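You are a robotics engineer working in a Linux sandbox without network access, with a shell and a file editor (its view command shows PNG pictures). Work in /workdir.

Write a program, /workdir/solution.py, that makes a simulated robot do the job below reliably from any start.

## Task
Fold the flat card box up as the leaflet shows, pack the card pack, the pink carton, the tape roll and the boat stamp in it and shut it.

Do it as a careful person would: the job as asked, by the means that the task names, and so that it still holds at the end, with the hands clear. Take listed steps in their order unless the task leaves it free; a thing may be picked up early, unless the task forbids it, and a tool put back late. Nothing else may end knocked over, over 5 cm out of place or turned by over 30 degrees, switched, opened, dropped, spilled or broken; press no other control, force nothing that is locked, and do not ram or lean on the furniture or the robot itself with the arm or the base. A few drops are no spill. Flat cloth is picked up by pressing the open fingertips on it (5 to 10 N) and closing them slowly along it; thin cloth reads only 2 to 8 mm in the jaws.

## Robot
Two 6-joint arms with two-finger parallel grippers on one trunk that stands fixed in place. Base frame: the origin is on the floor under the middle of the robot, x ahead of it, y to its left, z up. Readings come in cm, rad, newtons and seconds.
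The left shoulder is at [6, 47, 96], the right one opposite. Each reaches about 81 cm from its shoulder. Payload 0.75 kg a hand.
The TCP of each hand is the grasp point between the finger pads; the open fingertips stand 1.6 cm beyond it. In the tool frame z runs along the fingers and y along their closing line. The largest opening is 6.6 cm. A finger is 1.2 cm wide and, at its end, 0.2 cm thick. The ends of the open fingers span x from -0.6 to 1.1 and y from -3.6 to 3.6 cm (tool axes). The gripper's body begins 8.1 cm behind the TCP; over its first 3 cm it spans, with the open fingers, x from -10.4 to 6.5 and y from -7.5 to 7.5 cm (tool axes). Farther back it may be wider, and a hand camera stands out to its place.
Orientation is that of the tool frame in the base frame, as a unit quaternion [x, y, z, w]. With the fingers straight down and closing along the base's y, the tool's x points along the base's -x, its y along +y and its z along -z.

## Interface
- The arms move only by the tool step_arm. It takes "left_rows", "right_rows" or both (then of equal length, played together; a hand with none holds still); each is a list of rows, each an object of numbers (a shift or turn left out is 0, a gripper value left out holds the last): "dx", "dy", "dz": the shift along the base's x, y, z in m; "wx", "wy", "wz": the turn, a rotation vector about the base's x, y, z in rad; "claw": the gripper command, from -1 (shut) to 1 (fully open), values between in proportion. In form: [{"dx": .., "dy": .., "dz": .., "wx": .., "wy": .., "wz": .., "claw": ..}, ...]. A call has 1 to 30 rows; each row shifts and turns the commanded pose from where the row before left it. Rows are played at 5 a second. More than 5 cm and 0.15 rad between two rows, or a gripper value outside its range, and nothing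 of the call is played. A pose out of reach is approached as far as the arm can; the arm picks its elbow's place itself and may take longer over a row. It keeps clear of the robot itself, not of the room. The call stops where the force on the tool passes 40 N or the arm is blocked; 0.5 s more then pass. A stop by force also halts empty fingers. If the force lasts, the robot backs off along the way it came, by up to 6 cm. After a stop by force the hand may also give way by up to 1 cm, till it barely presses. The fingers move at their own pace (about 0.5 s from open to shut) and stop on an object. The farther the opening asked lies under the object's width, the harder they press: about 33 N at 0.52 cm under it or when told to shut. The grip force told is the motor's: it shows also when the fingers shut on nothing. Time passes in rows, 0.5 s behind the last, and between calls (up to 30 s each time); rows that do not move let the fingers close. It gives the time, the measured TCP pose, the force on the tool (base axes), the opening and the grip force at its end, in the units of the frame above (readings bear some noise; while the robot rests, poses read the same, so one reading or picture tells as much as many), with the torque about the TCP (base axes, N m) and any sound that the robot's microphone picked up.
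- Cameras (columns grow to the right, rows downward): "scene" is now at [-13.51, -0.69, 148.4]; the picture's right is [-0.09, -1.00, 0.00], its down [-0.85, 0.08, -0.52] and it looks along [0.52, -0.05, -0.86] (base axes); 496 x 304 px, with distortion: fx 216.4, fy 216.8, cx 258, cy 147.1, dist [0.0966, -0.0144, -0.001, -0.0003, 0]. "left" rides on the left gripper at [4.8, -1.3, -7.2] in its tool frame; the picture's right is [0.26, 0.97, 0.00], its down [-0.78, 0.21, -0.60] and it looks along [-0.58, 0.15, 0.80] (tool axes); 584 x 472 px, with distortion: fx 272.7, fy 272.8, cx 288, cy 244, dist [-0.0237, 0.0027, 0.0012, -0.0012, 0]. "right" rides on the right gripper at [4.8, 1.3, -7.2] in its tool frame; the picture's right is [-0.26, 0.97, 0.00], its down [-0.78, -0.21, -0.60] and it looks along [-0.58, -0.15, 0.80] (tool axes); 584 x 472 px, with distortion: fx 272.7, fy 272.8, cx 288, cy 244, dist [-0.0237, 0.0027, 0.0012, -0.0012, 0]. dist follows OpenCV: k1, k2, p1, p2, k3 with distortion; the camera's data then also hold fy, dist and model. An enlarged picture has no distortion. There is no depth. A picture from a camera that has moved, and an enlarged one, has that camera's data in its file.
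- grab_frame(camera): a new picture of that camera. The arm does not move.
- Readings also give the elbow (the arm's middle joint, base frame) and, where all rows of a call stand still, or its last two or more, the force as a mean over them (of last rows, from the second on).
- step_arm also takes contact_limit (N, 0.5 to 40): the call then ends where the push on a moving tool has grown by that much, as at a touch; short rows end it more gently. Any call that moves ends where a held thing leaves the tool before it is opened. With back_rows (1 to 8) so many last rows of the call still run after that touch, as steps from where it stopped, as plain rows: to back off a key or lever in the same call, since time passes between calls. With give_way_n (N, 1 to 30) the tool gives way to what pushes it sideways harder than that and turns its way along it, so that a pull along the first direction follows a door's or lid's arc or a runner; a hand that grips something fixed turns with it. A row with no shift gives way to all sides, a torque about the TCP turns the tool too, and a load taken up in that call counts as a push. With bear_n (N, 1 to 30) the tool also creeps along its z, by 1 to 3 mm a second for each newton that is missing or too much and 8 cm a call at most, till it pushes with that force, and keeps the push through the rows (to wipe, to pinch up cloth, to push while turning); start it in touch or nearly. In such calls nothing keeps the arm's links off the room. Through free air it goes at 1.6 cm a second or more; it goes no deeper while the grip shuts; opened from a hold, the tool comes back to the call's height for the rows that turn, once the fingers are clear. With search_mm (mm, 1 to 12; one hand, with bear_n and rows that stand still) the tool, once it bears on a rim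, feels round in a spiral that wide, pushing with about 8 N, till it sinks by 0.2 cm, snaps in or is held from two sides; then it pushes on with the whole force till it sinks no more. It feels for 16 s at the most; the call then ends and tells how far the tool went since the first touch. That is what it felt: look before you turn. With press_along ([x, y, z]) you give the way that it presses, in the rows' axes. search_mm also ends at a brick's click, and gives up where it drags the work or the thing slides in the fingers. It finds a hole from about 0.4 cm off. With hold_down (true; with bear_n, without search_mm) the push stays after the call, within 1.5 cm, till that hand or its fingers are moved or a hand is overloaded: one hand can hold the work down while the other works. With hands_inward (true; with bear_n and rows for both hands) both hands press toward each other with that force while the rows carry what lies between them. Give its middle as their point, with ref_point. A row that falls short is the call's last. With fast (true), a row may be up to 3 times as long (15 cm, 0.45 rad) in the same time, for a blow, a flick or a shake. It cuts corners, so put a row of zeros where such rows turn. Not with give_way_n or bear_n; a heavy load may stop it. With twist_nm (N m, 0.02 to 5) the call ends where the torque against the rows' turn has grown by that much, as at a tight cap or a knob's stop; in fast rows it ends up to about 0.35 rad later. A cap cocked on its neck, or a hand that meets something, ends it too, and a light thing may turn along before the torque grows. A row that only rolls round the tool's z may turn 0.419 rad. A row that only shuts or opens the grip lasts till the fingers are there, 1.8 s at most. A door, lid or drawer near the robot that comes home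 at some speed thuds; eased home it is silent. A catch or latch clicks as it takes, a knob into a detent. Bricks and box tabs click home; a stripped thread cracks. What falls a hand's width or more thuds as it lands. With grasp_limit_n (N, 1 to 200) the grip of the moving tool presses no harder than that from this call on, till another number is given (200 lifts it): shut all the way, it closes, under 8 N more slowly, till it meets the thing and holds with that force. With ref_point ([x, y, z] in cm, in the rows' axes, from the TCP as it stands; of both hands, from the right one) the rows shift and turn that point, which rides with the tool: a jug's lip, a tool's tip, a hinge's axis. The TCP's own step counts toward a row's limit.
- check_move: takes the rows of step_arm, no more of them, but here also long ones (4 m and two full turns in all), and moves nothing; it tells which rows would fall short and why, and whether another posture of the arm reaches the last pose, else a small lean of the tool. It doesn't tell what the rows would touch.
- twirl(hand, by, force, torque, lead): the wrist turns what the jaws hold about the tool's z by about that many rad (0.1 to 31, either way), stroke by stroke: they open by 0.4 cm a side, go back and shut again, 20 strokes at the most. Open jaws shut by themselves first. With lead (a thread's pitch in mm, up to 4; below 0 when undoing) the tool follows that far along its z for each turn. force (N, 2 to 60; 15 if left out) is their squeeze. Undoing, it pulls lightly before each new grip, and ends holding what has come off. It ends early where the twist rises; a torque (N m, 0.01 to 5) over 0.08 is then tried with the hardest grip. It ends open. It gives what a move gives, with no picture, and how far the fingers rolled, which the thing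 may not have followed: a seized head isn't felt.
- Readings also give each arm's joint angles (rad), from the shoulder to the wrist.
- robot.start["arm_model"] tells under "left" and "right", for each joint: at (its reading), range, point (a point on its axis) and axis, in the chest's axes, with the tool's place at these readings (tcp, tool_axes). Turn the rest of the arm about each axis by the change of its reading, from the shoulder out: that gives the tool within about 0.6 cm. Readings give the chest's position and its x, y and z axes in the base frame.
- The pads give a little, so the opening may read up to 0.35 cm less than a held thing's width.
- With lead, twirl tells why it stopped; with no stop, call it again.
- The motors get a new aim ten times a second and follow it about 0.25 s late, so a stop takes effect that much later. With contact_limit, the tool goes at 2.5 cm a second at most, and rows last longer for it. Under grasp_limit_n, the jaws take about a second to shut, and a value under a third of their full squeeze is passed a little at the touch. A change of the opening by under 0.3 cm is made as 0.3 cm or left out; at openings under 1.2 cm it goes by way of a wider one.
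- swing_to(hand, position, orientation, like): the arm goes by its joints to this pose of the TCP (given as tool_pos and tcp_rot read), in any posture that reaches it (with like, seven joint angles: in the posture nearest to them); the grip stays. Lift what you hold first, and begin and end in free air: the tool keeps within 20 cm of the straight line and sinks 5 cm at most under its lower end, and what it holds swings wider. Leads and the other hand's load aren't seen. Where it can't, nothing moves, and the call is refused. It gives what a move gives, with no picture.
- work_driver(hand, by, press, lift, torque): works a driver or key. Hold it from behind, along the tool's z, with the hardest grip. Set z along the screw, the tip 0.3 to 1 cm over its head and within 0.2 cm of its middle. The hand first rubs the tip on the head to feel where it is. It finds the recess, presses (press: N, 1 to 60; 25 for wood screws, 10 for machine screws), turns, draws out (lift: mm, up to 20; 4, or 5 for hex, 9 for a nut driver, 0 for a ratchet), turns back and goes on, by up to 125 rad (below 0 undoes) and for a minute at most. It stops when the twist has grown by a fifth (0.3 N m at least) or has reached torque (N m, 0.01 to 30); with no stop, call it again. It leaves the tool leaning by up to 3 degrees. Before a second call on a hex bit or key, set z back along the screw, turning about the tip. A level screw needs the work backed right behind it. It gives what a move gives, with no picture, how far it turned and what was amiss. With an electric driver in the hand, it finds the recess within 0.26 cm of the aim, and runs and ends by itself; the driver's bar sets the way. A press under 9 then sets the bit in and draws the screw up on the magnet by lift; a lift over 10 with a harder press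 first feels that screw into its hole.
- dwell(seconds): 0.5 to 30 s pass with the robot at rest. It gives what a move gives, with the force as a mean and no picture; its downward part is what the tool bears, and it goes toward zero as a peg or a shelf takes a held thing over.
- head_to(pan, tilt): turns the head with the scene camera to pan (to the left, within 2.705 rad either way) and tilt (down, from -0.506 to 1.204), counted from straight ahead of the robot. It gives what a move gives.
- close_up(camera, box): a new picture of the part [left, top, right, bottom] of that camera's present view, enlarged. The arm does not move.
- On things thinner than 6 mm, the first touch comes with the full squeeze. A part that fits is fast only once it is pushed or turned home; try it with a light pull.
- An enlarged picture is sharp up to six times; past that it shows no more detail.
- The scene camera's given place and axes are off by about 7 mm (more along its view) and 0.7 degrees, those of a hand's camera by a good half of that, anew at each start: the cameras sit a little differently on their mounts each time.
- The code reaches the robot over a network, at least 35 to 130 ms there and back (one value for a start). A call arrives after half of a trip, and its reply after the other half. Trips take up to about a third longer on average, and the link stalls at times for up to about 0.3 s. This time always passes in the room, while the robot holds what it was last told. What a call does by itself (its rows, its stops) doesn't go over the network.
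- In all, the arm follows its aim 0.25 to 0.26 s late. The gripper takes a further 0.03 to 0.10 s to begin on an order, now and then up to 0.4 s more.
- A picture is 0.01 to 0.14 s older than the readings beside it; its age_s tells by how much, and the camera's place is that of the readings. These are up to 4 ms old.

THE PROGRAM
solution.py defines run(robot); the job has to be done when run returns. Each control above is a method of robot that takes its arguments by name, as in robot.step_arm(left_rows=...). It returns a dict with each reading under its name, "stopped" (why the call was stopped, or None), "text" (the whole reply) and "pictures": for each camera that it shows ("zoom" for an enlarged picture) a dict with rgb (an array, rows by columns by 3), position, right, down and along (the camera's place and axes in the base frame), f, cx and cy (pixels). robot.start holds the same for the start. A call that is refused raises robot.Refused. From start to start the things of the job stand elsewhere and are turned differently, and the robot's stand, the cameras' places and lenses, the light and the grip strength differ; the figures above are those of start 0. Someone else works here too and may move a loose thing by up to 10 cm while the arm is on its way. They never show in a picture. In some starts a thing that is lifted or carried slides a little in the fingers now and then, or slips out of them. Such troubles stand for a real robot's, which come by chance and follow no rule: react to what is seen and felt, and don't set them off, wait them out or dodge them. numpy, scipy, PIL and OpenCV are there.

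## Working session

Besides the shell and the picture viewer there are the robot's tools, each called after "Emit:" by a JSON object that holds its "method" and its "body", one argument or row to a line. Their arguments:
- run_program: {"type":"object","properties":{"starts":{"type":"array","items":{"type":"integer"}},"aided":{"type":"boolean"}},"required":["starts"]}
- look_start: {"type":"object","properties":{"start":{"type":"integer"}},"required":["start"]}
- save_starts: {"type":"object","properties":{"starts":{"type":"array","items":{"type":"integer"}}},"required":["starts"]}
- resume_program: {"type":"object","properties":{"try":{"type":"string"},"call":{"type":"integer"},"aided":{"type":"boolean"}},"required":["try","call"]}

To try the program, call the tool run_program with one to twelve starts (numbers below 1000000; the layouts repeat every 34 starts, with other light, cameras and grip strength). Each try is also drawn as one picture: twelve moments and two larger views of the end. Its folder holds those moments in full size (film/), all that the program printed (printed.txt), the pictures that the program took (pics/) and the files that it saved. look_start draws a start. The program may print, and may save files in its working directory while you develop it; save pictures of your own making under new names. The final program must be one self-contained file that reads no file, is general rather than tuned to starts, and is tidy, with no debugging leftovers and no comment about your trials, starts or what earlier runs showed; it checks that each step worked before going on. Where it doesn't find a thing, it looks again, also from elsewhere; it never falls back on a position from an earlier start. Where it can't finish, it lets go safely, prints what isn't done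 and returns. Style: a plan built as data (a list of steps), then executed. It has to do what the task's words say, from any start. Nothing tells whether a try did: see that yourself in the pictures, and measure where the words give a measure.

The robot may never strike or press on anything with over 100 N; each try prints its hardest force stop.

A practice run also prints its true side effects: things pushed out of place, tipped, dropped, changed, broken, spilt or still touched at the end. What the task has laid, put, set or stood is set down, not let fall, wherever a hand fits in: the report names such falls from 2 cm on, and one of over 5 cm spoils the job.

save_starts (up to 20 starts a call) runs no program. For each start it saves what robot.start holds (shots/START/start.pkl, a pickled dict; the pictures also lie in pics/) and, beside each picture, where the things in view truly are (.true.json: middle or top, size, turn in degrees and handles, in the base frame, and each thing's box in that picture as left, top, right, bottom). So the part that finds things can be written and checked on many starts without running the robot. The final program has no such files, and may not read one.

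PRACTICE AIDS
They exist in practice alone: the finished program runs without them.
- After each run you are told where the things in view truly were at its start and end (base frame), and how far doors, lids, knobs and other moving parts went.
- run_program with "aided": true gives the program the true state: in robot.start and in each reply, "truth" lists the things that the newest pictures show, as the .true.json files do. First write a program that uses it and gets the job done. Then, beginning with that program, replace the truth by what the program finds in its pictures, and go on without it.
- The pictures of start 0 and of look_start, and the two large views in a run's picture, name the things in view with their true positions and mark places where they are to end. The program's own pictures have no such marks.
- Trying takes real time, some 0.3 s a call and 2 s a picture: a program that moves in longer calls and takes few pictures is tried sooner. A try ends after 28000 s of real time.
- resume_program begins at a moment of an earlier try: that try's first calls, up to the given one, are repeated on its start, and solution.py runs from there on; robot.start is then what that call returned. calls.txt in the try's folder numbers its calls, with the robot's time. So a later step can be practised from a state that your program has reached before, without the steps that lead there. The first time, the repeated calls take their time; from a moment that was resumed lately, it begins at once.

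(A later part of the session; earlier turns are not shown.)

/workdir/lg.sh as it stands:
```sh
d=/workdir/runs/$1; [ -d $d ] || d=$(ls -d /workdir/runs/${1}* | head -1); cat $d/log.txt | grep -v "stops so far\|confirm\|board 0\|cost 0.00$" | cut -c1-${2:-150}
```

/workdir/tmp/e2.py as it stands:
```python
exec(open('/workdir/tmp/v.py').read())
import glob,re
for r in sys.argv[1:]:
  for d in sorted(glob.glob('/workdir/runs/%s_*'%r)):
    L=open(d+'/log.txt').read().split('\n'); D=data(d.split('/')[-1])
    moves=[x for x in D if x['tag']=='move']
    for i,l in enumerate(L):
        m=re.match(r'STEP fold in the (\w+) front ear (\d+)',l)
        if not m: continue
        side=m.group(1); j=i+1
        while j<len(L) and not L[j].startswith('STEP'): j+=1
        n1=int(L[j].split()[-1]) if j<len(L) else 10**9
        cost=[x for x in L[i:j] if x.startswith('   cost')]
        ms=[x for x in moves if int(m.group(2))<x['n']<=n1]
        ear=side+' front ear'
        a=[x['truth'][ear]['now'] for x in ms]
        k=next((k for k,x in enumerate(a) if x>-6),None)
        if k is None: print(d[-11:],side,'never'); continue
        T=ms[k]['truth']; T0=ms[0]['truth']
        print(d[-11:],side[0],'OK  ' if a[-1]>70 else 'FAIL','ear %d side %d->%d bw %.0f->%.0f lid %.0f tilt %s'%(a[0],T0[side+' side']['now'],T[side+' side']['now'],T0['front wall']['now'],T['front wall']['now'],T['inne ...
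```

```bash
cd /workdir; python3 tmp/e2.py 083 084 076 074 | grep -v OK; ./lg.sh 084_start41 170 | sed -n 1,60p
```

```text
083_start10 left never
083_start20 left never
083_start28 left never
083_start30 r FAIL ear -36 side 86->86 bw 0->0 lid -0 tilt 4 max 9  ((10, 0, 1), (-5, 10, 0, 0, 45))
076_start11 r FAIL ear -25 side 80->82 bw 0->0 lid -0 tilt 0 max 122  ((0, 0, 1), (-5, 10, 0, 0, 135))
076_start17 r FAIL ear -29 side 80->82 bw 0->0 lid 0 tilt 1 max 119  ((0, 0, 1), (-5, 10, 0, 0, 135))
/076_start2 r FAIL ear -31 side 81->81 bw 0->0 lid -0 tilt 1 max 121  ((0, 0, 1), (-5, 10, 0, 0, 135))
/076_start2 l FAIL ear -25 side 80->80 bw -0->1 lid -0 tilt 1 max 123  ((0, 10, 1), (5, 10, 0, 0, 45))
/076_start6 r FAIL ear -31 side 81->82 bw 0->0 lid -0 tilt 1 max 121  ((0, 0, 1), (-5, 10, 0, 0, 135))
/076_start9 r FAIL ear -24 side 80->82 bw 0->0 lid -0 tilt 1 max 120  ((0, 0, 1), (-5, 10, 0, 0, 135))
   blank [34.01 12.76 74.14] -49.608165372321174 0.8017023607048316
   wall 78.25 0.20837435
   calib 16 14 [-0.33  0.37 -0.31]
   calib 16 16 [-0.05  0.01 -0.22]
   calib 16 16 [ 0. -0. -0.]
   wall 76.5 0.2113243
STEP lift the right side 53
  bring [29.27  2.4 ] -52 cost 0.02
  look 77 0.71 [29.6  2.7] -54 err [0. 0.] 0 rs:2 ls:1
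   cost 0.02 [0.   0.02 0.  ] ((0, 1), (-6, 4, 0, 0, 135))
  look 102 0.75 [29.6  2.8] -54 err [-0.  0.] 0 rs:43(47)
STEP lift the left side 102
  bring [32.6   5.02] -50 cost 0.41
   carry right 0.21 2 2
  look 120 0.72 [32.1  5.2] -51 err [-0.   0.1] 0 rs:39(43) ls:2
  bring [32.6   5.02] -60 cost 0.35
   carry right 0.37 2 2
  look 136 0.72 [32.8  5.5] -58 err [-0.   0.1] -0 rs:36 ls:2
  bring [30.01  3.78] -62 cost 0.45
   carry right 0.51 2 2
  look 150 0.74 [30.7  4.7] -62 err [0.  0.1] 0 rs:33 ls:1
  bring [32.6   5.02] -50 cost inf
  look 175 0.70 [32.8  5. ] -55 err [0.  0.1] 0 rs:35 ls:1
  bring [30.01  3.78] -62 cost 0.57
   carry right 0.69 2 2
  look 192 0.73 [30.8  4.4] -61 err [-0.  0.] 1 rs:33 ls:1
  bring [32.6   5.02] -50 cost inf
  look 217 0.68 [33.4  4.7] -52 err [-0.   0.1] -0 rs:35 ls:1
  bring [30.01  3.78] -62 cost 0.58
   carry right 1.17 2 2
  look 233 0.71 [30.6  4.3] -61 err [0.  0.1] 1 rs:33 ls:1
  TROUBLE there is no room for the hands
  look 237 0.70 [30.6  4.3] -61 err [0.  0.1] 1 rs:32 ls:1
STEP lift the left side 237
  bring [32.6   5.02] -50 cost inf
  look 259 0.69 [31.9  5.9] -54 err [ 0. -0.] 1 rs:35 ls:0
  bring [31.18  3.61] -50 cost 0.87
   carry right 0.62 2 2
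  TROUBLE the card isn't in the right hand's jaws
  look 278 0.70 [31.9  5.9] -54 err [ 0. -0.] 1 rs:35 ls:1
   cost 0.86 [0.76 0.1  0.  ] ((-10, 1), (-10.4, 0, 15, 45, 180))
  look 306 0.73 [30.3  6.9] -55 err [-0.  0.] 0 rs:36 ls:16
STEP stand up the right side 306
  bring [36.13  6.43] -55 cost 0.18
  TROUBLE there is no room to move the box
  look 309 0.72 [30.3  6.9] -55 err [-0.  0.] 0 rs:36(39) ls:16
  bring [35.13  6.43] -55 cost 0.18
   carry right 1.20 2 3
  look 325 0.73 [30.7  8. ] -54 err [-0.1  0. ] 1 rs:34 ls:16
  bring [35.13  7.43] -55 cost 0.18
  look 350 0.68 [36.2  6.6] -56 err [-0.   0.1] 1 rs:37 ls:15
   cost 0.18 [0.08 0.1  0.  ] ((3, 30, 25, 0, -1), (-3, 4, 15, 90, 135))
  look 384 0.73 [36.1  6.7] -57 err [-0.   0.1] 0 rs:88 rfe:-42 rbe:-36(-40) ls:16
STEP stand up the left side 384
   cost 0.35 [0.25 0.1  0.  ] ((0, 15, 25, 15, 1), (3, -4, 15, 270, 45))
   STOP 413 stopped in row 17 (left hand): the force on the tool passed its limit at 40 N (the reading
  look 421 0.79 [36.2  6.5] -57 err [-0.1  0.1] -0 rs:88 ls:90 lfe:-39 lbe:-40
STEP fold in the right front ear 421
   cost 0.05 [0.   0.05 0.  ] ((0, 0, 1), (-5, 10, 0, 0, 135))
  look 459 0.77 [36.2  6.6] -57 err [-0.   0.1] -0 rs:84 rfe:91 ls:90
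```

```bash
cd /workdir; cat tmp/w3.py; python3 tmp/w3.py 084_start10 80 110 left | cut -c1-200; grep -n "^8[3-6] \|^ *8[3-6][: ]" runs/084_start10/calls.txt | cut -c1-400
```

```text
exec(open('/workdir/tmp/p2.py').read())
run,a,z=sys.argv[1],int(sys.argv[2]),int(sys.argv[3]); side=sys.argv[4] if len(sys.argv)>4 else 'right'
b=st(run,1); h=getattr(b,side)
for d in data(run):
    if d['tag']=='state' and a-60<d['n']<z: i=side=='right'; print('state',d['n'],d['step'],np.degrees(d['state']['sag'][i]),np.degrees(d['state']['band'][i]))
    if d['tag']=='move' and a<=d['n']<=z and side in d['hands']:
        H=d['hands'][side]; q=h.arm.joints(*H['pose']); g=h.arm.joints(*H['aim'][:2])
        print(d['n'],np.round(H['aim'][0],1),np.round(H['pose'][0]-H['aim'][0],1),'q',np.round(np.degrees(q)),'dq',np.round(np.degrees(q-g),1),np.round(H['force']),d['stop'] and d['stop'][:50] or '')
state 52 0 [ 0.   1.1 -0.6  0.   0.   0. ] [0.13 0.62 0.36 0.2  0.25 0.18]
state 77 1 [ 0.   1.1 -0.6  0.   0.   0. ] [0.13 0.62 0.36 0.2  0.25 0.18]
82 [33.5 29.6 78.5] [ 0.  -0.1  0. ] q [-32.  61. 115.  -0.  35.  -0.] dq [-0.   0.1  0.1 -0.3 -0.2  0.1] [ 1. -2.  3.] 
83 [33.5 29.6 76.5] [0.  0.1 0. ] q [-32.  57. 115.  -0.  32.   0.] dq [ 0.2 -0.  -0.1 -0.3  0.1  0.4] [ 1. -1.  3.] 
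84 [33.5 29.6 76.5] [ 0.  -0.  -0.5] q [-32.  56. 115.  -0.  31.   0.] dq [-0.  -0.9  0.1  0.1 -1.1 -0.1] [ 1. -2.  4.] 
85 [37.2  9.7 75.9] [-2.9 18.1  0. ] q [-34.  54. 110.   1.  34.   1.] dq [ 15.6  18.4  37.4   1.  -18.1   0.5] [ 4. -3.  1.] stopped in row 4 (left hand): the force on the too
86 [34.3 27.8 76. ] [-0.   0.1  0. ] q [-34.  54. 110.   1.  34.   1.] dq [ 0.1  0.  -0.  -0.1  0.1 -0.1] [-1.  2.  0.] 
87 [34.3 27.8 76. ] [-0.   0.1  0. ] q [-34.  54. 110.   1.  34.   1.] dq [ 0.1  0.  -0.  -0.1  0.1 -0.1] [-1.  1.  0.] 
88 [34.3 27.8 77. ] [-0.   0.1 -0.1] q [-34.  56. 110.   1.  35.   1.] dq [ 0.1 -0.1  0.1 -0.  -0.1 -0.1] [ 2. -2. -7.] 
89 [34.3 27.8 80. ] [-0.2  0.2 -0.2] q [-34.  61. 110.   0.  40.   1.] dq [ 0.2  0.1  0.7 -0.2 -0.3 -0.2] [ 0. -1. -6.] 
90 [34.4 27.7 84. ] [-0.3  0.3 -0.2] q [-34.  66. 109.   0.  48.   1.] dq [ 0.3  0.2  0.8 -0.3 -0.2 -0.1] [ 1. -0. -6.] 
91 [29. 37. 96.] [-0.3  0.5  0.1] q [  5. 102. 128. -39.  63. 102.] dq [0.6 1.2 0.4 1.2 0.2 0. ] [ 7. -1. -1.] 
96 [34.  27.8 81.9] [-0.  -0.1 -0.3] q [-34.  64. 111.  -1.  41.  -0.] dq [ 0.2 -0.1  0.6 -0.8 -1.5 -0.2] [-5.  4.  3.] 
100 [34.  27.8 78.5] [ 0.1 -0.1  0.1] q [-35.  59. 111.  -0.  37.  -0.] dq [-0.1 -0.1 -0.4  0.1  0.3 -0.1] [ 1. -0.  3.] 
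101 [34.  27.8 76.5] [-0.  -0.1 -0. ] q [-34.  56. 112.  -0.  33.   0.] dq [-0.1 -0.   0.1 -0.1 -0.2  0.2] [ 1. -2.  3.] 
102 [34.  27.7 76.4] [-0.   0.  -0.5] q [-34.  55. 112.  -0.  32.   0.] dq [ 0.  -0.8  0.1 -0.  -0.8  0.4] [0. 1. 6.] 
103 [37.1  9.7 76. ] [0.  0.5 0.1] q [-50.  36.  73.  -0.  53.  -0.] dq [ 0.4  0.3  0.3  0.2  0.8 -0.1] [-5. 10. 10.] 
104 [37.1  9.7 76. ] [ 0.2 -0.1  0.1] q [-50.  36.  72.  -0.  52.   0.] dq [ 0.1 -0.1 -0.4 -0.   0.2  0.2] [-6. 10. 14.] 
105 [37.3  9.6 83. ] [-0.9 -0.3 -1.7] q [-51.  41.  71.  -1.  61.  -0.] dq [-1.  -2.  -0.1 -0.2 -0.4 -0.4] [-1. -0. -4.] 
106 [29. 37. 96.] [ 1.4 10.7  2. ] q [  5. 100. 115.  -4.  71.  56.] dq [  0.7  -1.  -12.7  36.2   8.  -45.6] [6. 1. 2.] 
107 [29. 37. 96.] [0.1 0.2 0.6] q [  5. 102. 128. -41.  64. 102.] dq [ 0.8  0.9 -0.4 -0.1  0.7  0.2] [ 2. -0.  2.] 
83:83 195.5 s step_arm
84:84 197.7 s step_arm
85:85 198.9 s step_arm
86:86 200.5 s step_arm
```

```bash
cd /workdir; cat tmp/ed.py; cat b.sh; cat dev/sight.py
```

```text
def sub(f,old,new):
    s=open('/workdir/dev/'+f).read(); assert s.count(old)==1,(f,s.count(old),old); open('/workdir/dev/'+f,'w').write(s.replace(old,new))
def fn(f,name,new):
    """replace a top-level def/class"""
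    import re
    s=open('/workdir/dev/'+f).read(); m=re.search(r'^(def|class) %s\b.*?(?=^\S|\Z)'%name,s,re.S|re.M); assert m,(f,name)
    body=m.group(0); tail=body[len(body.rstrip('\n')):]
    open('/workdir/dev/'+f,'w').write(s[:m.start()]+(new.strip('\n')+tail if new else '')+s[m.end():])
cd /workdir; F=""; for n in "$@"; do F="$F dev/$n.py"; done; cat $F > solution.py; python3 -m py_compile solution.py


# ---------------------------------------------------------------- pictures, and fitting the box to them

class View:
    """A picture without distortion, with the camera's place and its axes right, down and along."""

    def __init__(self, picture):
        self.f, self.centre = picture["f"], np.array([picture["cx"], picture["cy"]])
        self.position = np.array(picture["position"], float)
        self.axes = Rotation.from_matrix(np.stack([picture[key] for key in ("right", "down", "along")], 1)).as_matrix()
        rgb = np.asarray(picture["rgb"], np.float32)
        if "dist" in picture:
            K = np.array([[self.f, 0, self.centre[0]], [0, picture["fy"], self.centre[1]], [0, 0, 1]])
            plain = np.array([[self.f, 0, self.centre[0]], [0, self.f, self.centre[1]], [0, 0, 1]])
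            rgb = cv2.undistort(rgb, K, np.array(picture["dist"], float), None, plain)
        self.rgb = cv2.GaussianBlur(rgb, (0, 0), 0.7)
        self.clear = np.zeros(rgb.shape[:2], np.uint8)
        self.clear[3:-3, 3:-3] = 1
        red, blue, bright = self.rgb[..., 0], self.rgb[..., 2], self.rgb.sum(2)
        light = np.percentile(bright, 90)
        warm = (red - blue) / (bright + 0.3 * light) / 0.14
        grey = (bright > 0.45 * light) & (warm < 0.5)
        self.table = np.median(self.rgb[grey], 0) if grey.any() else np.full(3, light / 4)
        self.warm = np.float32((red / self.table[0] - blue / self.table[2]) / ((bright + 0.3 * light) / self.table.sum()) / 0.34)
        self.shade = np.log(red + 0.03 * light)

    def project(self, points, pose=None):
        position, axes = pose or (self.position, self.axes)
        q = (points - position) @ axes
        return self.f * q[..., :2] / np.maximum(q[..., 2:], 0.5) + self.centre

    def hide(self, points, margin):
        """Leave out the part of the picture that a convex body covers."""
        hull = cv2.convexHull(np.clip(self.project(points), -3000, 3000).astype(np.int32))
        cv2.fillConvexPoly(self.clear, hull, 0)
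        cv2.polylines(self.clear, [hull], True, 0, 2 * margin)

    def hide_spheres(self, spheres):
        depths = (spheres[:, :3] - self.position) @ self.axes[:, 2]
        for pixel, radius, depth in zip(self.project(spheres[:, :3]), spheres[:, 3], depths):
            if depth > 2 * radius:
                cv2.circle(self.clear, tuple(map(int, pixel)), int((1.1 * radius + 0.4) * self.f / depth), 0, -1)


def pick(image, pixels):
    if not pixels.size:
        return np.zeros(pixels.shape[:-1], image.dtype)
    return cv2.remap(image, pixels.astype(np.float32), None, cv2.INTER_LINEAR)


def open_to(view, points):
    """Which of these points the view shows, past the deck and what has been left out."""
    rays = points - view.position
    slope = rays[..., 0] / np.minimum(rays[..., 2], -1e-6)
    past = np.minimum(*(points[..., 0] + slope * np.maximum(0, z - points[..., 2]) for z in (DECK_Z, TABLE + 2.5)))
    return (pick(view.clear, view.project(points)) > 0) & (past > DECK_X + 1.3) & (rays @ view.axes[:, 2] > 2)


def rims():
    """Points along the edges of each panel: place, outward direction, edge number, and the crease it lies on."""
    found, number = {}, 0
    for name, (_, _, _, outline) in PANELS.items():
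        loops = [outline]
        if name == "floor":
            loops += [np.c_[oblong(u, u + 3.75, -6.25, -5.75), np.zeros(4)][::-1] for u in (-6.55, 2.8)]
        sense = np.sign(cv2.contourArea(outline[:, :2].astype(np.float32), True))
        rows = []
        for a, b in (pair for loop in loops for pair in zip(loop, np.roll(loop, -1, 0))):
            length, number = np.linalg.norm(b - a), number + 1
            out = sense * cross(b - a, UP) / length
            for t in np.arange(0.35, length - 0.3, 0.45):
                point = a + (b - a) * t / length
                beyond = tuple(map(float, (point + 0.02 * out)[:2]))
                joined = [other for other, panel in PANELS.items() if (panel[0] == name or other == PANELS[name][0])
                          and cv2.pointPolygonTest(panel[3][:, :2].astype(np.float32), beyond, False) > 0]
                crease = -1 if not joined else CREASES.index(name if joined[0] == PANELS[name][0] else joined[0])
                rows.append(np.r_[point, out, number, crease])
        found[name] = np.array(rows)
    return found


RIMS = rims()
FACES = {}
for _name, _panel in PANELS.items():
    FACES[_name] = cv2.fillPoly(np.zeros((900, 600), np.uint8), [np.int32(np.round(_panel[3][:, :2] * 20 + (300, 340)))], 1)


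def crossings(places, origin, points):
    """For each panel, how far along the ray from the origin to each point it is met (1 is at the point)."""
    met = []
    for name, (R, t) in places.items():
        o, d = (origin - t) @ R, (points - origin) @ R
        s = -o[2] / np.where(np.abs(d[:, 2]) < 1e-9, 1e-9, d[:, 2])
        cell = np.clip((o[:2] + s[:, None] * d[:, :2]) * 20 + (300.5, 340.5), 0, (599, 899)).astype(int)
        met.append(np.where((FACES[name][cell[:, 1], cell[:, 0]] > 0) & (s > 0), s, np.inf))
    return np.array(met)


class Edges:
    """The edges of the box that a view shows, and where the picture has them."""

    def __init__(self, view, box):
        self.view, self.local = view, {}
        places = {name: box.place(name) for name in PANELS}
        bent = np.r_[[abs(box.angles[name]) > 50 for name in CREASES], True]
        rows, owners = [], []
        for k, (name, (R, t)) in enumerate(places.items()):
            rim = RIMS[name][bent[RIMS[name][:, 7].astype(int)]].copy()
            rim[:, 2] = np.sign((view.position - t) @ R[:, 2]) * CARD / 2
            rows.append(np.c_[rim, rim[:, :3] @ R.T + t, rim[:, 3:6] @ R.T, np.tile(R[:, 2], (len(rim), 1))])
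            owners += [k] * len(rim)
        rows, owners = np.vstack(rows), np.array(owners)
        points, out, normal = rows[:, 8:11], rows[:, 11:14], rows[:, 14:17]
        rays = points - view.position
        distance = np.linalg.norm(rays, axis=1)
        pixels = view.project(points)
        tangent = view.project(points + 0.05 * np.cross(normal, out)) - pixels
        across = tangent[:, ::-1] * (1, -1) / (np.linalg.norm(tangent, axis=1, keepdims=True) + 1e-9)
        across *= np.sign(((view.project(points + 0.05 * out) - pixels) * across).sum(1))[:, None]
        met = crossings(places, view.position, points)
        met[owners, np.arange(len(owners))] = np.inf
        seen = (met.min(0) > 1 - 0.25 / distance) & (np.abs((rays * normal).sum(1)) > 0.12 * distance) & open_to(view, points[None])[0]
        beside = points + (across @ view.axes[:, :2].T) * 0.22
        free = np.isinf(crossings(places, view.position, beside).min(0))
        rows[free & ((rays * out).sum(1) < 0), 2] *= -1
        self.free, self.owners, self.local, self.number = free[seen], owners[seen], rows[seen, :3], rows[seen, 6]
        self.pixels, self.across = view.project(self.points(box)), across[seen]

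    def points(self, box):
        places = [box.place(name) for name in PANELS]
        R, t = np.array([p[0] for p in places])[self.owners], np.array([p[1] for p in places])[self.owners]
        return np.einsum("nij,nj->ni", R, self.local) + t

    def strengths(self, reach):
        """How much each pixel on a line across each edge looks like that edge."""
        offsets = np.arange(-reach - 2, reach + 3)
        lines = self.pixels[:, None] + offsets[None, :, None] * self.across[:, None]
        warm, shade, clear = (pick(image, lines) for image in (self.view.warm, self.view.shade, self.view.clear))

        def step(a):
            return (a[:, :-4] + 2 * a[:, 1:-3] - 2 * a[:, 3:-1] - a[:, 4:]) / 3

        carded = np.clip(2 * warm[:, :-4], 0, 1) * clear[:, :-4] * clear[:, 4:]
        return carded * np.tanh(2 * np.where(self.free[:, None], np.maximum(0, step(warm) + 0.2 * step(shade)),
                                             1.5 * np.abs(step(shade))))

    def match(self, reach):
        """Find each edge within `reach` pixels of where it is expected."""
        raw = self.strengths(reach)
        pooled = raw.copy()
        for shift in (-1, 1):
            pooled += 0.5 * np.roll(raw, shift, 0) * (np.roll(self.number, shift) == self.number)[:, None]
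        offsets = np.arange(-reach, reach + 1)
        best = np.clip((pooled * np.exp(-0.5 * (offsets / reach) ** 2)).argmax(1), 1, 2 * reach - 1)
        a, b, c = (pooled[np.arange(len(best)), best + i] for i in (-1, 0, 1))
        self.found = offsets[best] + np.clip(0.5 * (a - c) / np.minimum(a - 2 * b + c, -1e-6), -1, 1)
        self.weight = np.clip(b - 0.15, 0, 1)
        return self

    def misses(self, box, pose=None):
        return ((self.view.project(self.points(box), pose) - self.pixels) * self.across).sum(1) - self.found


def solve(misses, x, prior, weight, noise, rounds=3):
    """Robust least squares. `prior` is the information matrix that holds x to zero."""
    for _ in range(rounds):
        e = misses(x)
        J = np.array([(misses(x + d) - e) / 1e-4 for d in np.eye(len(x)) * 1e-4]).T
        for _ in range(2):
            w = weight / noise ** 2 / (1 + (e / noise) ** 2) ** 1.5
            information = J.T @ (J * w[:, None]) + prior
            step = -np.linalg.solve(information, J.T @ (w * e) + prior @ x)
            x, e = x + step, e + J @ step
    return x, information


def grid(middle, half, step, height):
    """Points of a level square about the middle, as the rows (x) and columns (y) of a picture from above."""
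    line = np.arange(-half, half + step / 2, step)
    return np.stack(np.broadcast_arrays(middle[0] + line[:, None], middle[1] + line, height), -1)


def best_place(evidence, cells, outlines, yaws, within, rim=1.5):
    """Where (within so many cm of the cells' middle) and at which yaw a shape covers the most evidence and has the least about its rim.

    `outlines(yaw)` gives the shape's polygons about the origin.
    """
    step, best = cells[1, 0, 0] - cells[0, 0, 0], (-np.inf,)
    outside = np.linalg.norm(cells - cells.mean((0, 1)), axis=2) > within
    for yaw in yaws:
        polygons = outlines(yaw)
        half = int((max(np.abs(polygon[:, :2]).max() for polygon in polygons) + rim) / step) + 2
        shape = np.zeros((2 * half + 1, 2 * half + 1), np.uint8)
        for polygon in polygons:
            cv2.fillPoly(shape, [np.int32(np.round((polygon[:, 1::-1] / step + half) * 16))], 1, shift=4)
        about_it = cv2.distanceTransform(1 - shape, cv2.DIST_L2, 3) * step < rim
        scores = cv2.filter2D(np.float32(evidence), -1, np.float32(2 * shape) - about_it, borderType=cv2.BORDER_CONSTANT)
        cell = np.unravel_index(np.where(outside, -np.inf, scores).argmax(), scores.shape)
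        if scores[cell] / about_it.sum() > best[0]:
            best = scores[cell] / about_it.sum(), cells[cell], yaw
    return best


def search_box(view, box, half, turns):
    """The box moved and turned to where the picture has card of its shape."""
    cells = grid(box.middle, half + 28, 0.5, box.middle[2])
    evidence = np.clip(3 * pick(view.warm, view.project(cells)) - 1.5, -1, 1) * open_to(view, cells)

    def outlines(yaw):
        turned = Box(box.middle, about(UP, yaw), box.angles)
        corners = [PANELS[name][3] @ R.T + t - view.position for name in PANELS for R, t in [turned.place(name)]]
        return [c * (box.middle - view.position)[2] / c[:, 2:] + view.position - box.middle for c in corners]

    _, middle, yaw = best_place(evidence, cells, outlines, box.yaw + np.asarray(turns), half)
    return Box(middle, about(UP, yaw), box.angles)


def varied(box, x):
    """The box shifted by x[:2] cm, turned by x[2] degrees, and its creases turned by the rest."""
    return Box(box.middle + (x[0], x[1], 0), about(UP, box.yaw + x[2]), {name: box.angles[name] + d for name, d in zip(CREASES, x[3:])})


def refine(views, box, loose, reaches=(7, 5, 3, 3)):
    """Fit the box's place and its loose creases to the edges nearby; a crease that does not show stays as it is."""
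    x, prior = np.zeros(3 + len(CREASES)), np.diag(np.r_[1.5, 1.5, 5, [8 if name in loose else 1.5 for name in CREASES]] ** -2.0)
    for reach in reaches:
        found = [Edges(view, varied(box, x)).match(reach) for view in views]
        x, _ = solve(lambda x: np.concatenate([edges.misses(varied(box, x)) for edges in found]), x, prior,
                     0.3 * np.concatenate([edges.weight for edges in found]), max(1, reach / 2.5), 1)
    return varied(box, x * np.r_[1, 1, 1, [name in loose for name in CREASES]])


def support(views, box):
    """How well the pictures bear out each panel's edges (their sum), and how many of its points they show."""
    total, count = np.zeros(len(PANELS)), np.zeros(len(PANELS))
    for view in views:
        edges = Edges(view, box)
        total += np.bincount(edges.owners, (edges.strengths(2) * (0.6, 0.95, 1, 0.95, 0.6)).max(1), len(PANELS))
        count += np.bincount(edges.owners, minlength=len(PANELS))
    return total, count


def merit(views, box):
    total, count = support(views, box)
    return (total - 0.4 * count).sum()


def agreement(views, box):
    total, count = support(views, box)
    return total.sum() / max(60, count.sum())


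def scan(views, box, name, expected):
    """The box with one crease at the angle that suits the pictures best, its next panel turning along or not."""
    child = {"back wall": "lid", "front wall": "wall top", "wall top": "inner wall"}.get(name)
    angles = np.arange(-30 if "ear" in name else 0, 96 if "wall" in name else 125, 3 if name in ("back wall", "lid") else 5)
    options = [box] + [box.folded({name: angle}) for angle in angles]
    if child:
        options += [box.folded({name: angle, child: box.angles[child] + box.angles[name] - angle}) for angle in angles
                    if -5 < box.angles[child] + box.angles[name] - angle < 110]
    return max(options, key=lambda option: merit(views, option) + 1.5 * (option is box)
               - min(3, abs(option.angles[name] - expected) / 10))


def fit_box(views, guesses, loose):
    """The box as the pictures show it. The first guess is what is expected."""
    starts = guesses + [search_box(views[0], guess, 14, range(-40, 41, 4)) for guess in guesses]
    box = max((refine(views, start, loose, (12, 8, 5, 3, 3)) for start in starts), key=lambda box: merit(views, box))
    for _ in range(3):
        before = box
        for name in loose:
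            box = scan(views, box, name, guesses[0].angles[name])
        if box is before:
            break
        box = refine(views, box, loose)
    return box
```

```bash
cd /workdir; cat dev/calib.py dev/room.py dev/pack.py dev/spot.py
```

```text
# ---------------------------------------------------------------- learning the errors of arms and cameras

ERRORS = np.r_[np.radians([1.5, 1, 1, 3, 2.5, 3]), 0.5, 0.4, 0.2, np.radians([0.5, 0.5]), [0.6] * 3, np.radians([0.4] * 3)]


class Shot:
    """A picture of a hand's camera with the joint readings that go with it."""

    def __init__(self, hand):
        self.hand, self.picture = hand, hand.bot.call("grab_frame", camera=hand.side)["pictures"][hand.side]
        self.q, self.opening, self.reading, self.other = hand.q, hand.opening, hand.reading, hand.bot.other(hand).balls
        self.plain = View(self.picture)

    def camera(self, errors):
        (p0, R0), (p, R) = self.reading, Arm(*self.hand.build, errors).pose(self.q)
        return p + R @ ((self.plain.position - p0) @ R0 + errors[11:14]), R @ turn(errors[14:]) @ R0.T @ self.plain.axes

    def view(self, margin=10):
        view, (p, R) = View(self.picture), self.hand.arm.pose(self.q)
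        view.position, view.axes = self.camera(self.hand.errors)
        finger = np.array([(x, y, z) for xs, ys, z in (((-0.5, 1), (0, 0.3), 1.7), ((-1.6, 1.9), (0, 3.6), -4), ((-1.6, 1.9), (0,), -6))
                           for x in xs for y in ys])
        for side in (1, -1):
            view.hide(p + ((finger + (0, self.opening / 2, 0)) * (1, side, 1)) @ R.T, margin)
        view.hide_spheres(self.other)
        return view


def fit_camera(view, box, reaches=(50, 35, 22, 12, 6, 4, 3), spread=(1.5, 0.06)):
    """Move a view's camera till the box lies as in its picture. Returns the share of edges found, and the information."""
    position, axes, x = view.position, view.axes, np.zeros(6)

    def pose(x):
        return position + x[:3], turn(x[3:]) @ axes

    for reach in reaches:
        edges = Edges(view, box).match(reach)
        x, information = solve(lambda x: edges.misses(box, pose(x)), x, np.diag(np.repeat(spread, 3) ** -2.0),
                               0.15 * edges.weight, max(1, reach / 2.5), 2)
        view.position, view.axes = pose(x)
    return (edges.weight * (np.abs(edges.misses(box)) < 1.5)).sum() / max(80, len(edges.weight)), information


def shown_share(hand, pose, dots):
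    """Roughly which share of these points the hand's camera shows clear of the fingers."""
    q = (dots - pose[0]) @ pose[1] - (4.8, 0, -7.2)
    depth = np.maximum(q @ (-0.58, 0, 0.81), 1e-3)
    down = q @ (-0.81, 0, -0.58) / depth
    return ((np.abs(q[:, 1]) < depth) & (down > -0.85) & (down < 0.1)).mean()


def viewpoints(hand, box, count):
    """Poses, as unlike each other as may be, from which the hand's camera shows most of the box."""
    random, dots, keep, found = np.random.default_rng(0), box.dots(), Keep([box]), []
    toward = unit((hand.arm.shoulder - box.middle) * (1, 1, 0))
    for _ in range(4000):
        place = box.middle + 9 * toward + random.uniform((-12, -12, 7), (12, 12, 14))
        pose = at(place, leaning(heading(random.uniform(0, 360)), heading(random.uniform(0, 360)) * random.uniform(0, 48)), OPEN)
        if shown_share(hand, pose, dots) > 0.65 and strain(hand, pose, keep, True)[0] < 0.2:
            found.append(pose)
    if len(found) < count:
        raise Trouble(f"the {hand.side} hand finds no view of the box")
    qs = np.array([hand.arm.joints(*pose[:2]) for pose in found]) * (3, 2, 2, 1, 1.5, 0.7)
    chosen = [int(qs[:, 5].argmin())]
    while len(chosen) < count:
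        chosen.append(int(np.linalg.norm(qs[:, None] - qs[chosen], axis=2).min(1).argmax()))
    return [found[i] for i in sorted(chosen, key=lambda i: qs[i, 5])]


def resect(shot, box, rough):
    """A shot's view with the camera put where the picture of the box says it is, and that pose's weight."""
    view = shot.view(25 if rough else 10)
    if rough:
        seen = search_box(view, box, 7, range(-12, 13, 2))
        F = box.axes @ seen.axes.T
        view.position, view.axes = box.middle + F @ (view.position - seen.middle), F @ view.axes
    share, information = fit_camera(view, box, (35, 22, 12, 6, 4, 3) if rough else (12, 6, 4, 3))
    scatter = np.linalg.inv(information) + np.diag(np.repeat((0.05, 0.002), 3) ** 2)
    return share, view, np.linalg.cholesky(np.linalg.inv(scatter)).T


def fit_hands(hands, shots, box):
    """Find both hands' errors and the box's true place from their pictures of it.

    Returns the box, and the least number of one hand's pictures that agree with the result.
    """
    size = len(ERRORS)
    for rough in (True, False, False):
        fits = [(shot, view, whiten) for shot in shots for share, view, whiten in [resect(shot, box, rough)] if share > 0.55]
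        if len(fits) < 6:
            return box, 0

        def misses(x):
            F, rows = about(UP, x[-1]), []
            for shot, view, whiten in fits:
                position, axes = shot.camera(x[hands.index(shot.hand) * size:][:size])
                seen = box.middle + (x[-3], x[-2], 0) + F @ (view.position - box.middle)
                rows.append(whiten @ np.r_[position - seen, rotvec(axes @ (F @ view.axes).T)])
            return np.concatenate(rows)

        x = np.concatenate([hand.errors for hand in hands] + [np.zeros(3)])
        for noise in (50, 10, 3):
            x, _ = solve(misses, x, np.diag(np.r_[ERRORS, ERRORS, 3, 3, 3] ** -2), noise ** 2, noise, 2)
        agreeing = [shot.hand for (shot, _, _), miss in zip(fits, np.abs(misses(x)).reshape(-1, 6)) if miss.max() < 4]
        log('   calib', len(fits), len(agreeing), x[-3:])  # dbg
        for k, hand in enumerate(hands):
            hand.correct(x[k * size:][:size])
        box = box.moved(box.middle + (x[-3], x[-2], 0), box.yaw + x[-1])
    return box, min(agreeing.count(hand) for hand in hands)


# ---------------------------------------------------------------- the table and what else is on it

def table_edge(view):
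    """The table's front edge: the direction into the table, and how far along it the edge lies."""
    tone = np.float32(np.clip(view.rgb.sum(2) / view.table.sum() * 1.3, 0, 1) * np.clip(1.4 - 4 * np.abs(view.warm), 0, 1))
    offsets, best = np.arange(0, 36, 0.1), (-np.inf,)
    for degrees in np.arange(33, 57, 0.5):
        inward = heading(degrees)
        points = offsets[:, None, None] * inward + np.arange(10, 60, 0.5)[:, None] * cross(inward, UP) + UP * TABLE
        pixels = view.project(points)
        shown, tones = open_to(view, points) & (pick(view.warm, pixels) < 0.6), pick(tone, pixels)
        steps = (np.maximum(0, tones[8:] - tones[:-8]) * shown[8:]).sum(1)
        if steps.max() > best[0]:
            best = steps.max(), inward, offsets[steps.argmax() + 4]
    if best[0] < 5:
        raise Trouble("the table's edge is not to be seen")
    return best[1:]


def table_end(view, inward, edge):
    """How far along its edge the table ends at the room's wall, which is brighter than the shaded end of the top."""
    alongs = np.arange(45, 100, 0.25)
    points = (edge + np.arange(2, 40))[:, None, None] * inward + alongs[:, None] * cross(inward, UP) + UP * TABLE
    shade = pick(view.shade, view.project(points))
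    steps = np.percentile(shade[:, 12:] - shade[:, :-12], 30, axis=0)
    log('   wall', alongs[steps.argmax()], steps.max())  # dbg
    return alongs[steps.argmax()]


def clutter(view, inward, edge):
    """Points of what lies on the table. The leaflet, large and white, is taken to rise from its rim."""
    cells = grid((55, 15), 50, 0.5, TABLE + 0.9)
    rgb, warm = (pick(image, view.project(cells)) for image in (view.rgb, view.warm))
    shown = open_to(view, cells) & (cells @ inward > edge + 1)
    near = np.linalg.norm(cells[..., :2] - (35, 10), axis=2) < 48
    table = np.percentile(rgb[shown & near & (np.abs(warm) < 0.3)], 60, axis=0)
    white = np.uint8(shown & ((rgb / table).min(2) > 1.3))
    coloured = np.uint8(shown & (np.abs(warm) > 0.5) & (rgb.max(2) > 0.6 * table.max()))
    tall = np.zeros_like(white)
    for outline in cv2.findContours(cv2.morphologyEx(white, cv2.MORPH_CLOSE, np.ones((3, 3))), cv2.RETR_EXTERNAL, cv2.CHAIN_APPROX_SIMPLE)[0]:
        if cv2.contourArea(outline) > 400:
            cv2.fillConvexPoly(tall, cv2.convexHull(outline), 1)
    rise = np.minimum(0.35 * cv2.distanceTransform(tall, cv2.DIST_L2, 3), 20)[..., None]
    points = cells + (view.position - cells) * rise / (view.position[2] - TABLE)
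    taken = (tall | cv2.morphologyEx(coloured | white, cv2.MORPH_OPEN, np.ones((4, 4)))) > 0
    return np.vstack([points[::3, ::3][(taken & near)[::3, ::3]], NOWHERE])


# ---------------------------------------------------------------- the goods

BOARD = 0.9                 # thickness of the board on which the goods lie
GOODS_BOARD = (17.0, 19.0, BOARD)
# size; place (u, v) in the box; the jaws' line there, from u; the jaws' possible lines on the thing, from its length
GOODS = {"card pack": ((7.0, 5.0, 1.6), (-3.0, -0.8), 90, (90,)),
         "pink carton": ((4.0, 4.0, 1.6), (4.0, 3.7), 0, (0, 90)),
         "tape roll": ((4.0, 4.0, 1.6), (4.2, -1.9), 0, range(0, 180, 15)),
         "boat stamp": ((3.6, 2.8, 1.7), (-2.8, 4.1), 0, (0,))}


class Good:
    """One of the things to pack: the middle of its underside, and the heading of its length."""

    def __init__(self, name, foot, yaw):
        self.name, self.foot, self.yaw, self.size = name, np.array(foot, float), yaw, GOODS[name][0] if name in GOODS else GOODS_BOARD

    def width(self, line):
        return self.size[line == 90]

    def dots(self):
        """Points of its upper face."""
        length, width, height = self.size
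        outline = np.c_[oblong(-length / 2, length / 2, -width / 2, width / 2), np.zeros(4)]
        return self.foot + spread(outline, 1.0) @ about(UP, self.yaw).T + UP * height


def in_place(box, name):
    """The thing as it is to lie in the box."""
    return Good(name, box.point("floor", *GOODS[name][1], CARD / 2), box.yaw)


def stowed(box, good):
    """Whether a thing lies in the box and leaves room for the lid's wings and flap."""
    dots = (Good(good.name, good.foot, box.yaw if "roll" in good.name else good.yaw).dots() - box.middle) @ box.axes
    return np.abs(dots[:, 0]).max() < 7.3 and -4.7 < dots[:, 1].min() and dots[:, 1].max() < HALF_V


def spin_to_place(good, box, line, lean, flip, half_turns):
    return wrapped(box.yaw + GOODS[good.name][2] - good.yaw - line, 180) + 180 * half_turns


def take_stroke(good, box):
    """Take a thing by its sides, carry it low over the wall and set it down at its place."""
    place = in_place(box, good.name).foot
    spare = 2.2 if np.linalg.norm(place - good.foot) > 4 else 1.0

    def make(line, lean, flip, half_turns):
        jaws = heading(good.yaw + line)
        back, slant = cross(jaws, UP), np.sin(np.radians(lean))
        R = leaning(jaws * flip, back * lean)
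        hold = UP * (0.35 + 0.8 * abs(slant)) - back * 0.4 * slant
        spin = spin_to_place(good, box, line, lean, flip, half_turns)

        def pose(t, height, width):
            F, foot = about(UP, spin * t), good.foot + (place - good.foot) * t
            return at(np.r_[foot[:2], height] + F @ hold, F @ R, width)
        wide, loose, high = min(OPEN, good.width(line) + spare), good.width(line) + 0.6, TABLE + WALL + 1.5
        return [pose(0, high, wide), pose(0, good.foot[2], wide)] + [pose(t, high, good.width(line)) for t in np.linspace(0, 1, 6)] + \
               [pose(1, place[2], loose), pose(1, high, loose)]
    return make


def take_settings(name):
    return [(abs(lean) / 100 + abs(half_turns) / 10, (line, lean, flip, half_turns))
            for line in GOODS[name][3] for lean in (0, 10, -10, 20, -20, 30, -30, 38, -38) for flip in (1, -1) for half_turns in (-1, 0, 1)]


def drag_stroke(hand, good, shift, spin):
    """Both fingertips bear on a thing's top and draw it along and round, leaning as the reach needs."""
    def make(u, v, width, more, flip):
        tops = {t: good.foot + shift * t + about(UP, good.yaw + spin * t) @ (u, v, good.size[2]) for t in np.linspace(0, 1, 8)}
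        axes = [(top, natural(hand, top, flip + spin * (t - 0.5), more)) for t, top in tops.items()]
        return [at(top + UP * 0.8 * np.hypot(*R[:2, 2]), R, width) for top, R in axes]
    return make


def drag_settings(good, shift, spin):
    """Fingers that bear beside a thing's middle help to turn it."""
    offsets, widths = ((0,), (good.size[1] - 1.8,)) if good.name in GOODS else ((0, 1.5, -1.5, 3.5, -3.5), (6, 2))
    best = about(UP, -good.yaw) @ cross(shift, UP) * np.clip(spin, -15, 15) * 2 / (shift @ shift + 25)
    return [(np.hypot(u - best[0], v - best[1]) / 15 + (width < 3) / 8 + abs(more) / 100, (u, v, width, more, flip))
            for u in offsets for v in offsets for width in widths for more in (-4, 3, 10) for flip in (0, 180)]


# ---------------------------------------------------------------- finding the goods by their prints

def oval(u, v, a, b):
    return [(u + a * np.cos(t), v + b * np.sin(t)) for t in np.arange(0, 2 * np.pi, 0.2)]


def patch(u, v):
    return oblong(u - 0.2, u + 0.2, v - 0.16, v + 0.16)


# the upper faces, as outlines in cm with their colours in parts of the table's grey
PRINTS = {
    "tape roll": [(oval(0, 0, 2, 2), (0.5, 1.2, 1.2)), (oval(0, 0, 1.3, 1.3), (0.8, 0.62, 0.42))],
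    "pink carton": [(oblong(-2, 2, -2, 2), (1.9, 1.2, 1.4)), (oval(0, 0.15, 1.27, 1.27), (1.9, 1.55, 1.35))]
                   + [(patch(u, v), (0.7, 0.5, 0.5)) for u, v in ((-0.37, 1.3), (-1.02, -0.78), (1.02, -0.78))],
    "card pack": [(oblong(-3.5, 3.5, -2.5, 2.5), (2.0, 1.95, 1.9)), (oblong(-3.15, 3.15, 0.6, 2.15), (1.75, 1.75, 1.75)),
                  (oblong(-3.15, 3.15, -0.3, 0.6), (1.37, 1.34, 1.16)), (oblong(-3.15, 3.15, -2.15, -0.3), (1.07, 1.06, 0.7)),
                  (oval(0.75, -1.4, 2.2, 0.42), (1.35, 1.44, 1.5)), (oblong(-3.0, -1.3, -1.7, -0.4), (0.6, 0.6, 0.45))],
    "boat stamp": [(oblong(-1.8, 1.8, -1.4, 1.4), (1.8, 1.5, 1.15)), (oblong(-1.25, 1.25, -1.1, -0.45), (1.35, 1.09, 0.8)),
                   (oblong(-0.7, 0.7, -0.72, -0.33), (0.55, 0.5, 0.45)), (oblong(-0.04, 0.04, -0.33, 0.95), (1.0, 0.85, 0.7))],
}


WOOD = np.array([1.75, 1.4, 1.0], np.float32)


def tint(colours):
    """Colours on a scale on which more light only adds a constant, and wood is neutral."""
    return np.log((colours + 0.2) / (WOOD + 0.2)).astype(np.float32)


def painted(name, yaw, step):
    """A thing's upper face as a picture from above, its mean brightness taken off, and the weight of each pixel."""
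    fine, half = 0.04, int(np.hypot(*GOODS[name][0][:2]) / 2 / step) + 2
    size = int(round((2 * half + 1) * step / fine))
    image = np.zeros((size, size, 4), np.float32)
    for outline, colour in PRINTS[name]:
        corners = np.array(outline) @ about(UP, yaw)[:2, :2].T
        cv2.fillPoly(image, [np.int32(np.round((corners[:, ::-1] / fine + (size - 1) / 2) * 16))], (*colour, 1), shift=4)
    image = cv2.resize(cv2.GaussianBlur(image, (0, 0), 0.1 / fine), (2 * half + 1,) * 2, interpolation=cv2.INTER_AREA)
    face, weight = tint(image[..., :3] / np.maximum(image[..., 3:], 0.01)), np.clip(image[..., 3] * 4 - 3, 0, 1)
    weight /= weight.sum()
    return face - (face.mean(2) * weight).sum(), weight


def match_print(view, name, top, half, step, yaws):
    """How well (up to 1), where and at which yaw a thing's print shows in the level square about `top`."""
    cells = grid(top, half + 4.5, step, top[2])
    footprint = step * view.f / np.linalg.norm(top - view.position)
    image = tint(pick(cv2.GaussianBlur(view.rgb, (0, 0), 0.4 * footprint), view.project(cells)) / view.table)
    planes = np.dstack([image.mean(2), (image ** 2).sum(2), ~open_to(view, cells)]).astype(np.float32)
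    outside, best = np.abs(cells - top).max(2) > half, (-np.inf,)
    for yaw in yaws:
        face, weight = painted(name, yaw, step)
        mean, square, hidden = cv2.split(cv2.filter2D(planes, -1, weight))
        shared = sum(cv2.filter2D(image[..., c], -1, face[..., c] * weight) for c in range(3))
        scores = 2 * shared / (square - 3 * mean ** 2 + ((face ** 2).sum(2) * weight).sum()) - hidden / 2 - 9 * outside
        cell = np.unravel_index(scores.argmax(), scores.shape)
        best = max(best, (scores[cell], cells[cell], yaw), key=lambda found: found[0])
    return best


def sighted(view, good, half=1.5, turns=range(-12, 13, 3)):
    """A thing's exact place near where it is thought to be, and how well it shows there."""
    rise = UP * good.size[2]
    score, top, yaw = match_print(view, good.name, good.foot + rise, half, 0.08, good.yaw + np.array(turns if "roll" not in good.name else [0]))
    return score, Good(good.name, top - rise, yaw)


def search_good(view, name, around, board, box):
    """Look for a thing over a wide square; it lies on the board, in the box or on the table."""
    height = GOODS[name][0][2]
    _, top, yaw = match_print(view, name, np.r_[around[:2], TABLE + BOARD + height], 20, 0.2, range(0, 1 if "roll" in name else 360, 12))
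    if np.any(np.abs((top - board.foot) @ about(UP, board.yaw))[:2] > np.array(board.size[:2]) / 2):
        inside = np.all(np.abs((top - box.middle) @ box.axes)[:2] < (HALF_U, HALF_V))
        top += (top - view.position) * (BOARD - CARD * inside) / (view.position - top)[2]
    return sighted(view, Good(name, top - UP * height, yaw), 0.8)


def search_board(view, around, half, yaws):
    cells = grid(around, half + 15, 0.25, TABLE + BOARD * 0.6)
    evidence = np.clip(3 * pick(view.warm, view.project(cells)) - 1.5, -1, 1) * open_to(view, cells)
    length, width, _ = GOODS_BOARD
    corners = np.c_[oblong(-length / 2, length / 2, -width / 2, width / 2), np.zeros(4)]
    score, middle, yaw = best_place(evidence, cells, lambda yaw: [corners @ about(UP, yaw).T], yaws, half)
    return score, Good("board", np.r_[middle[:2], TABLE], yaw)
```

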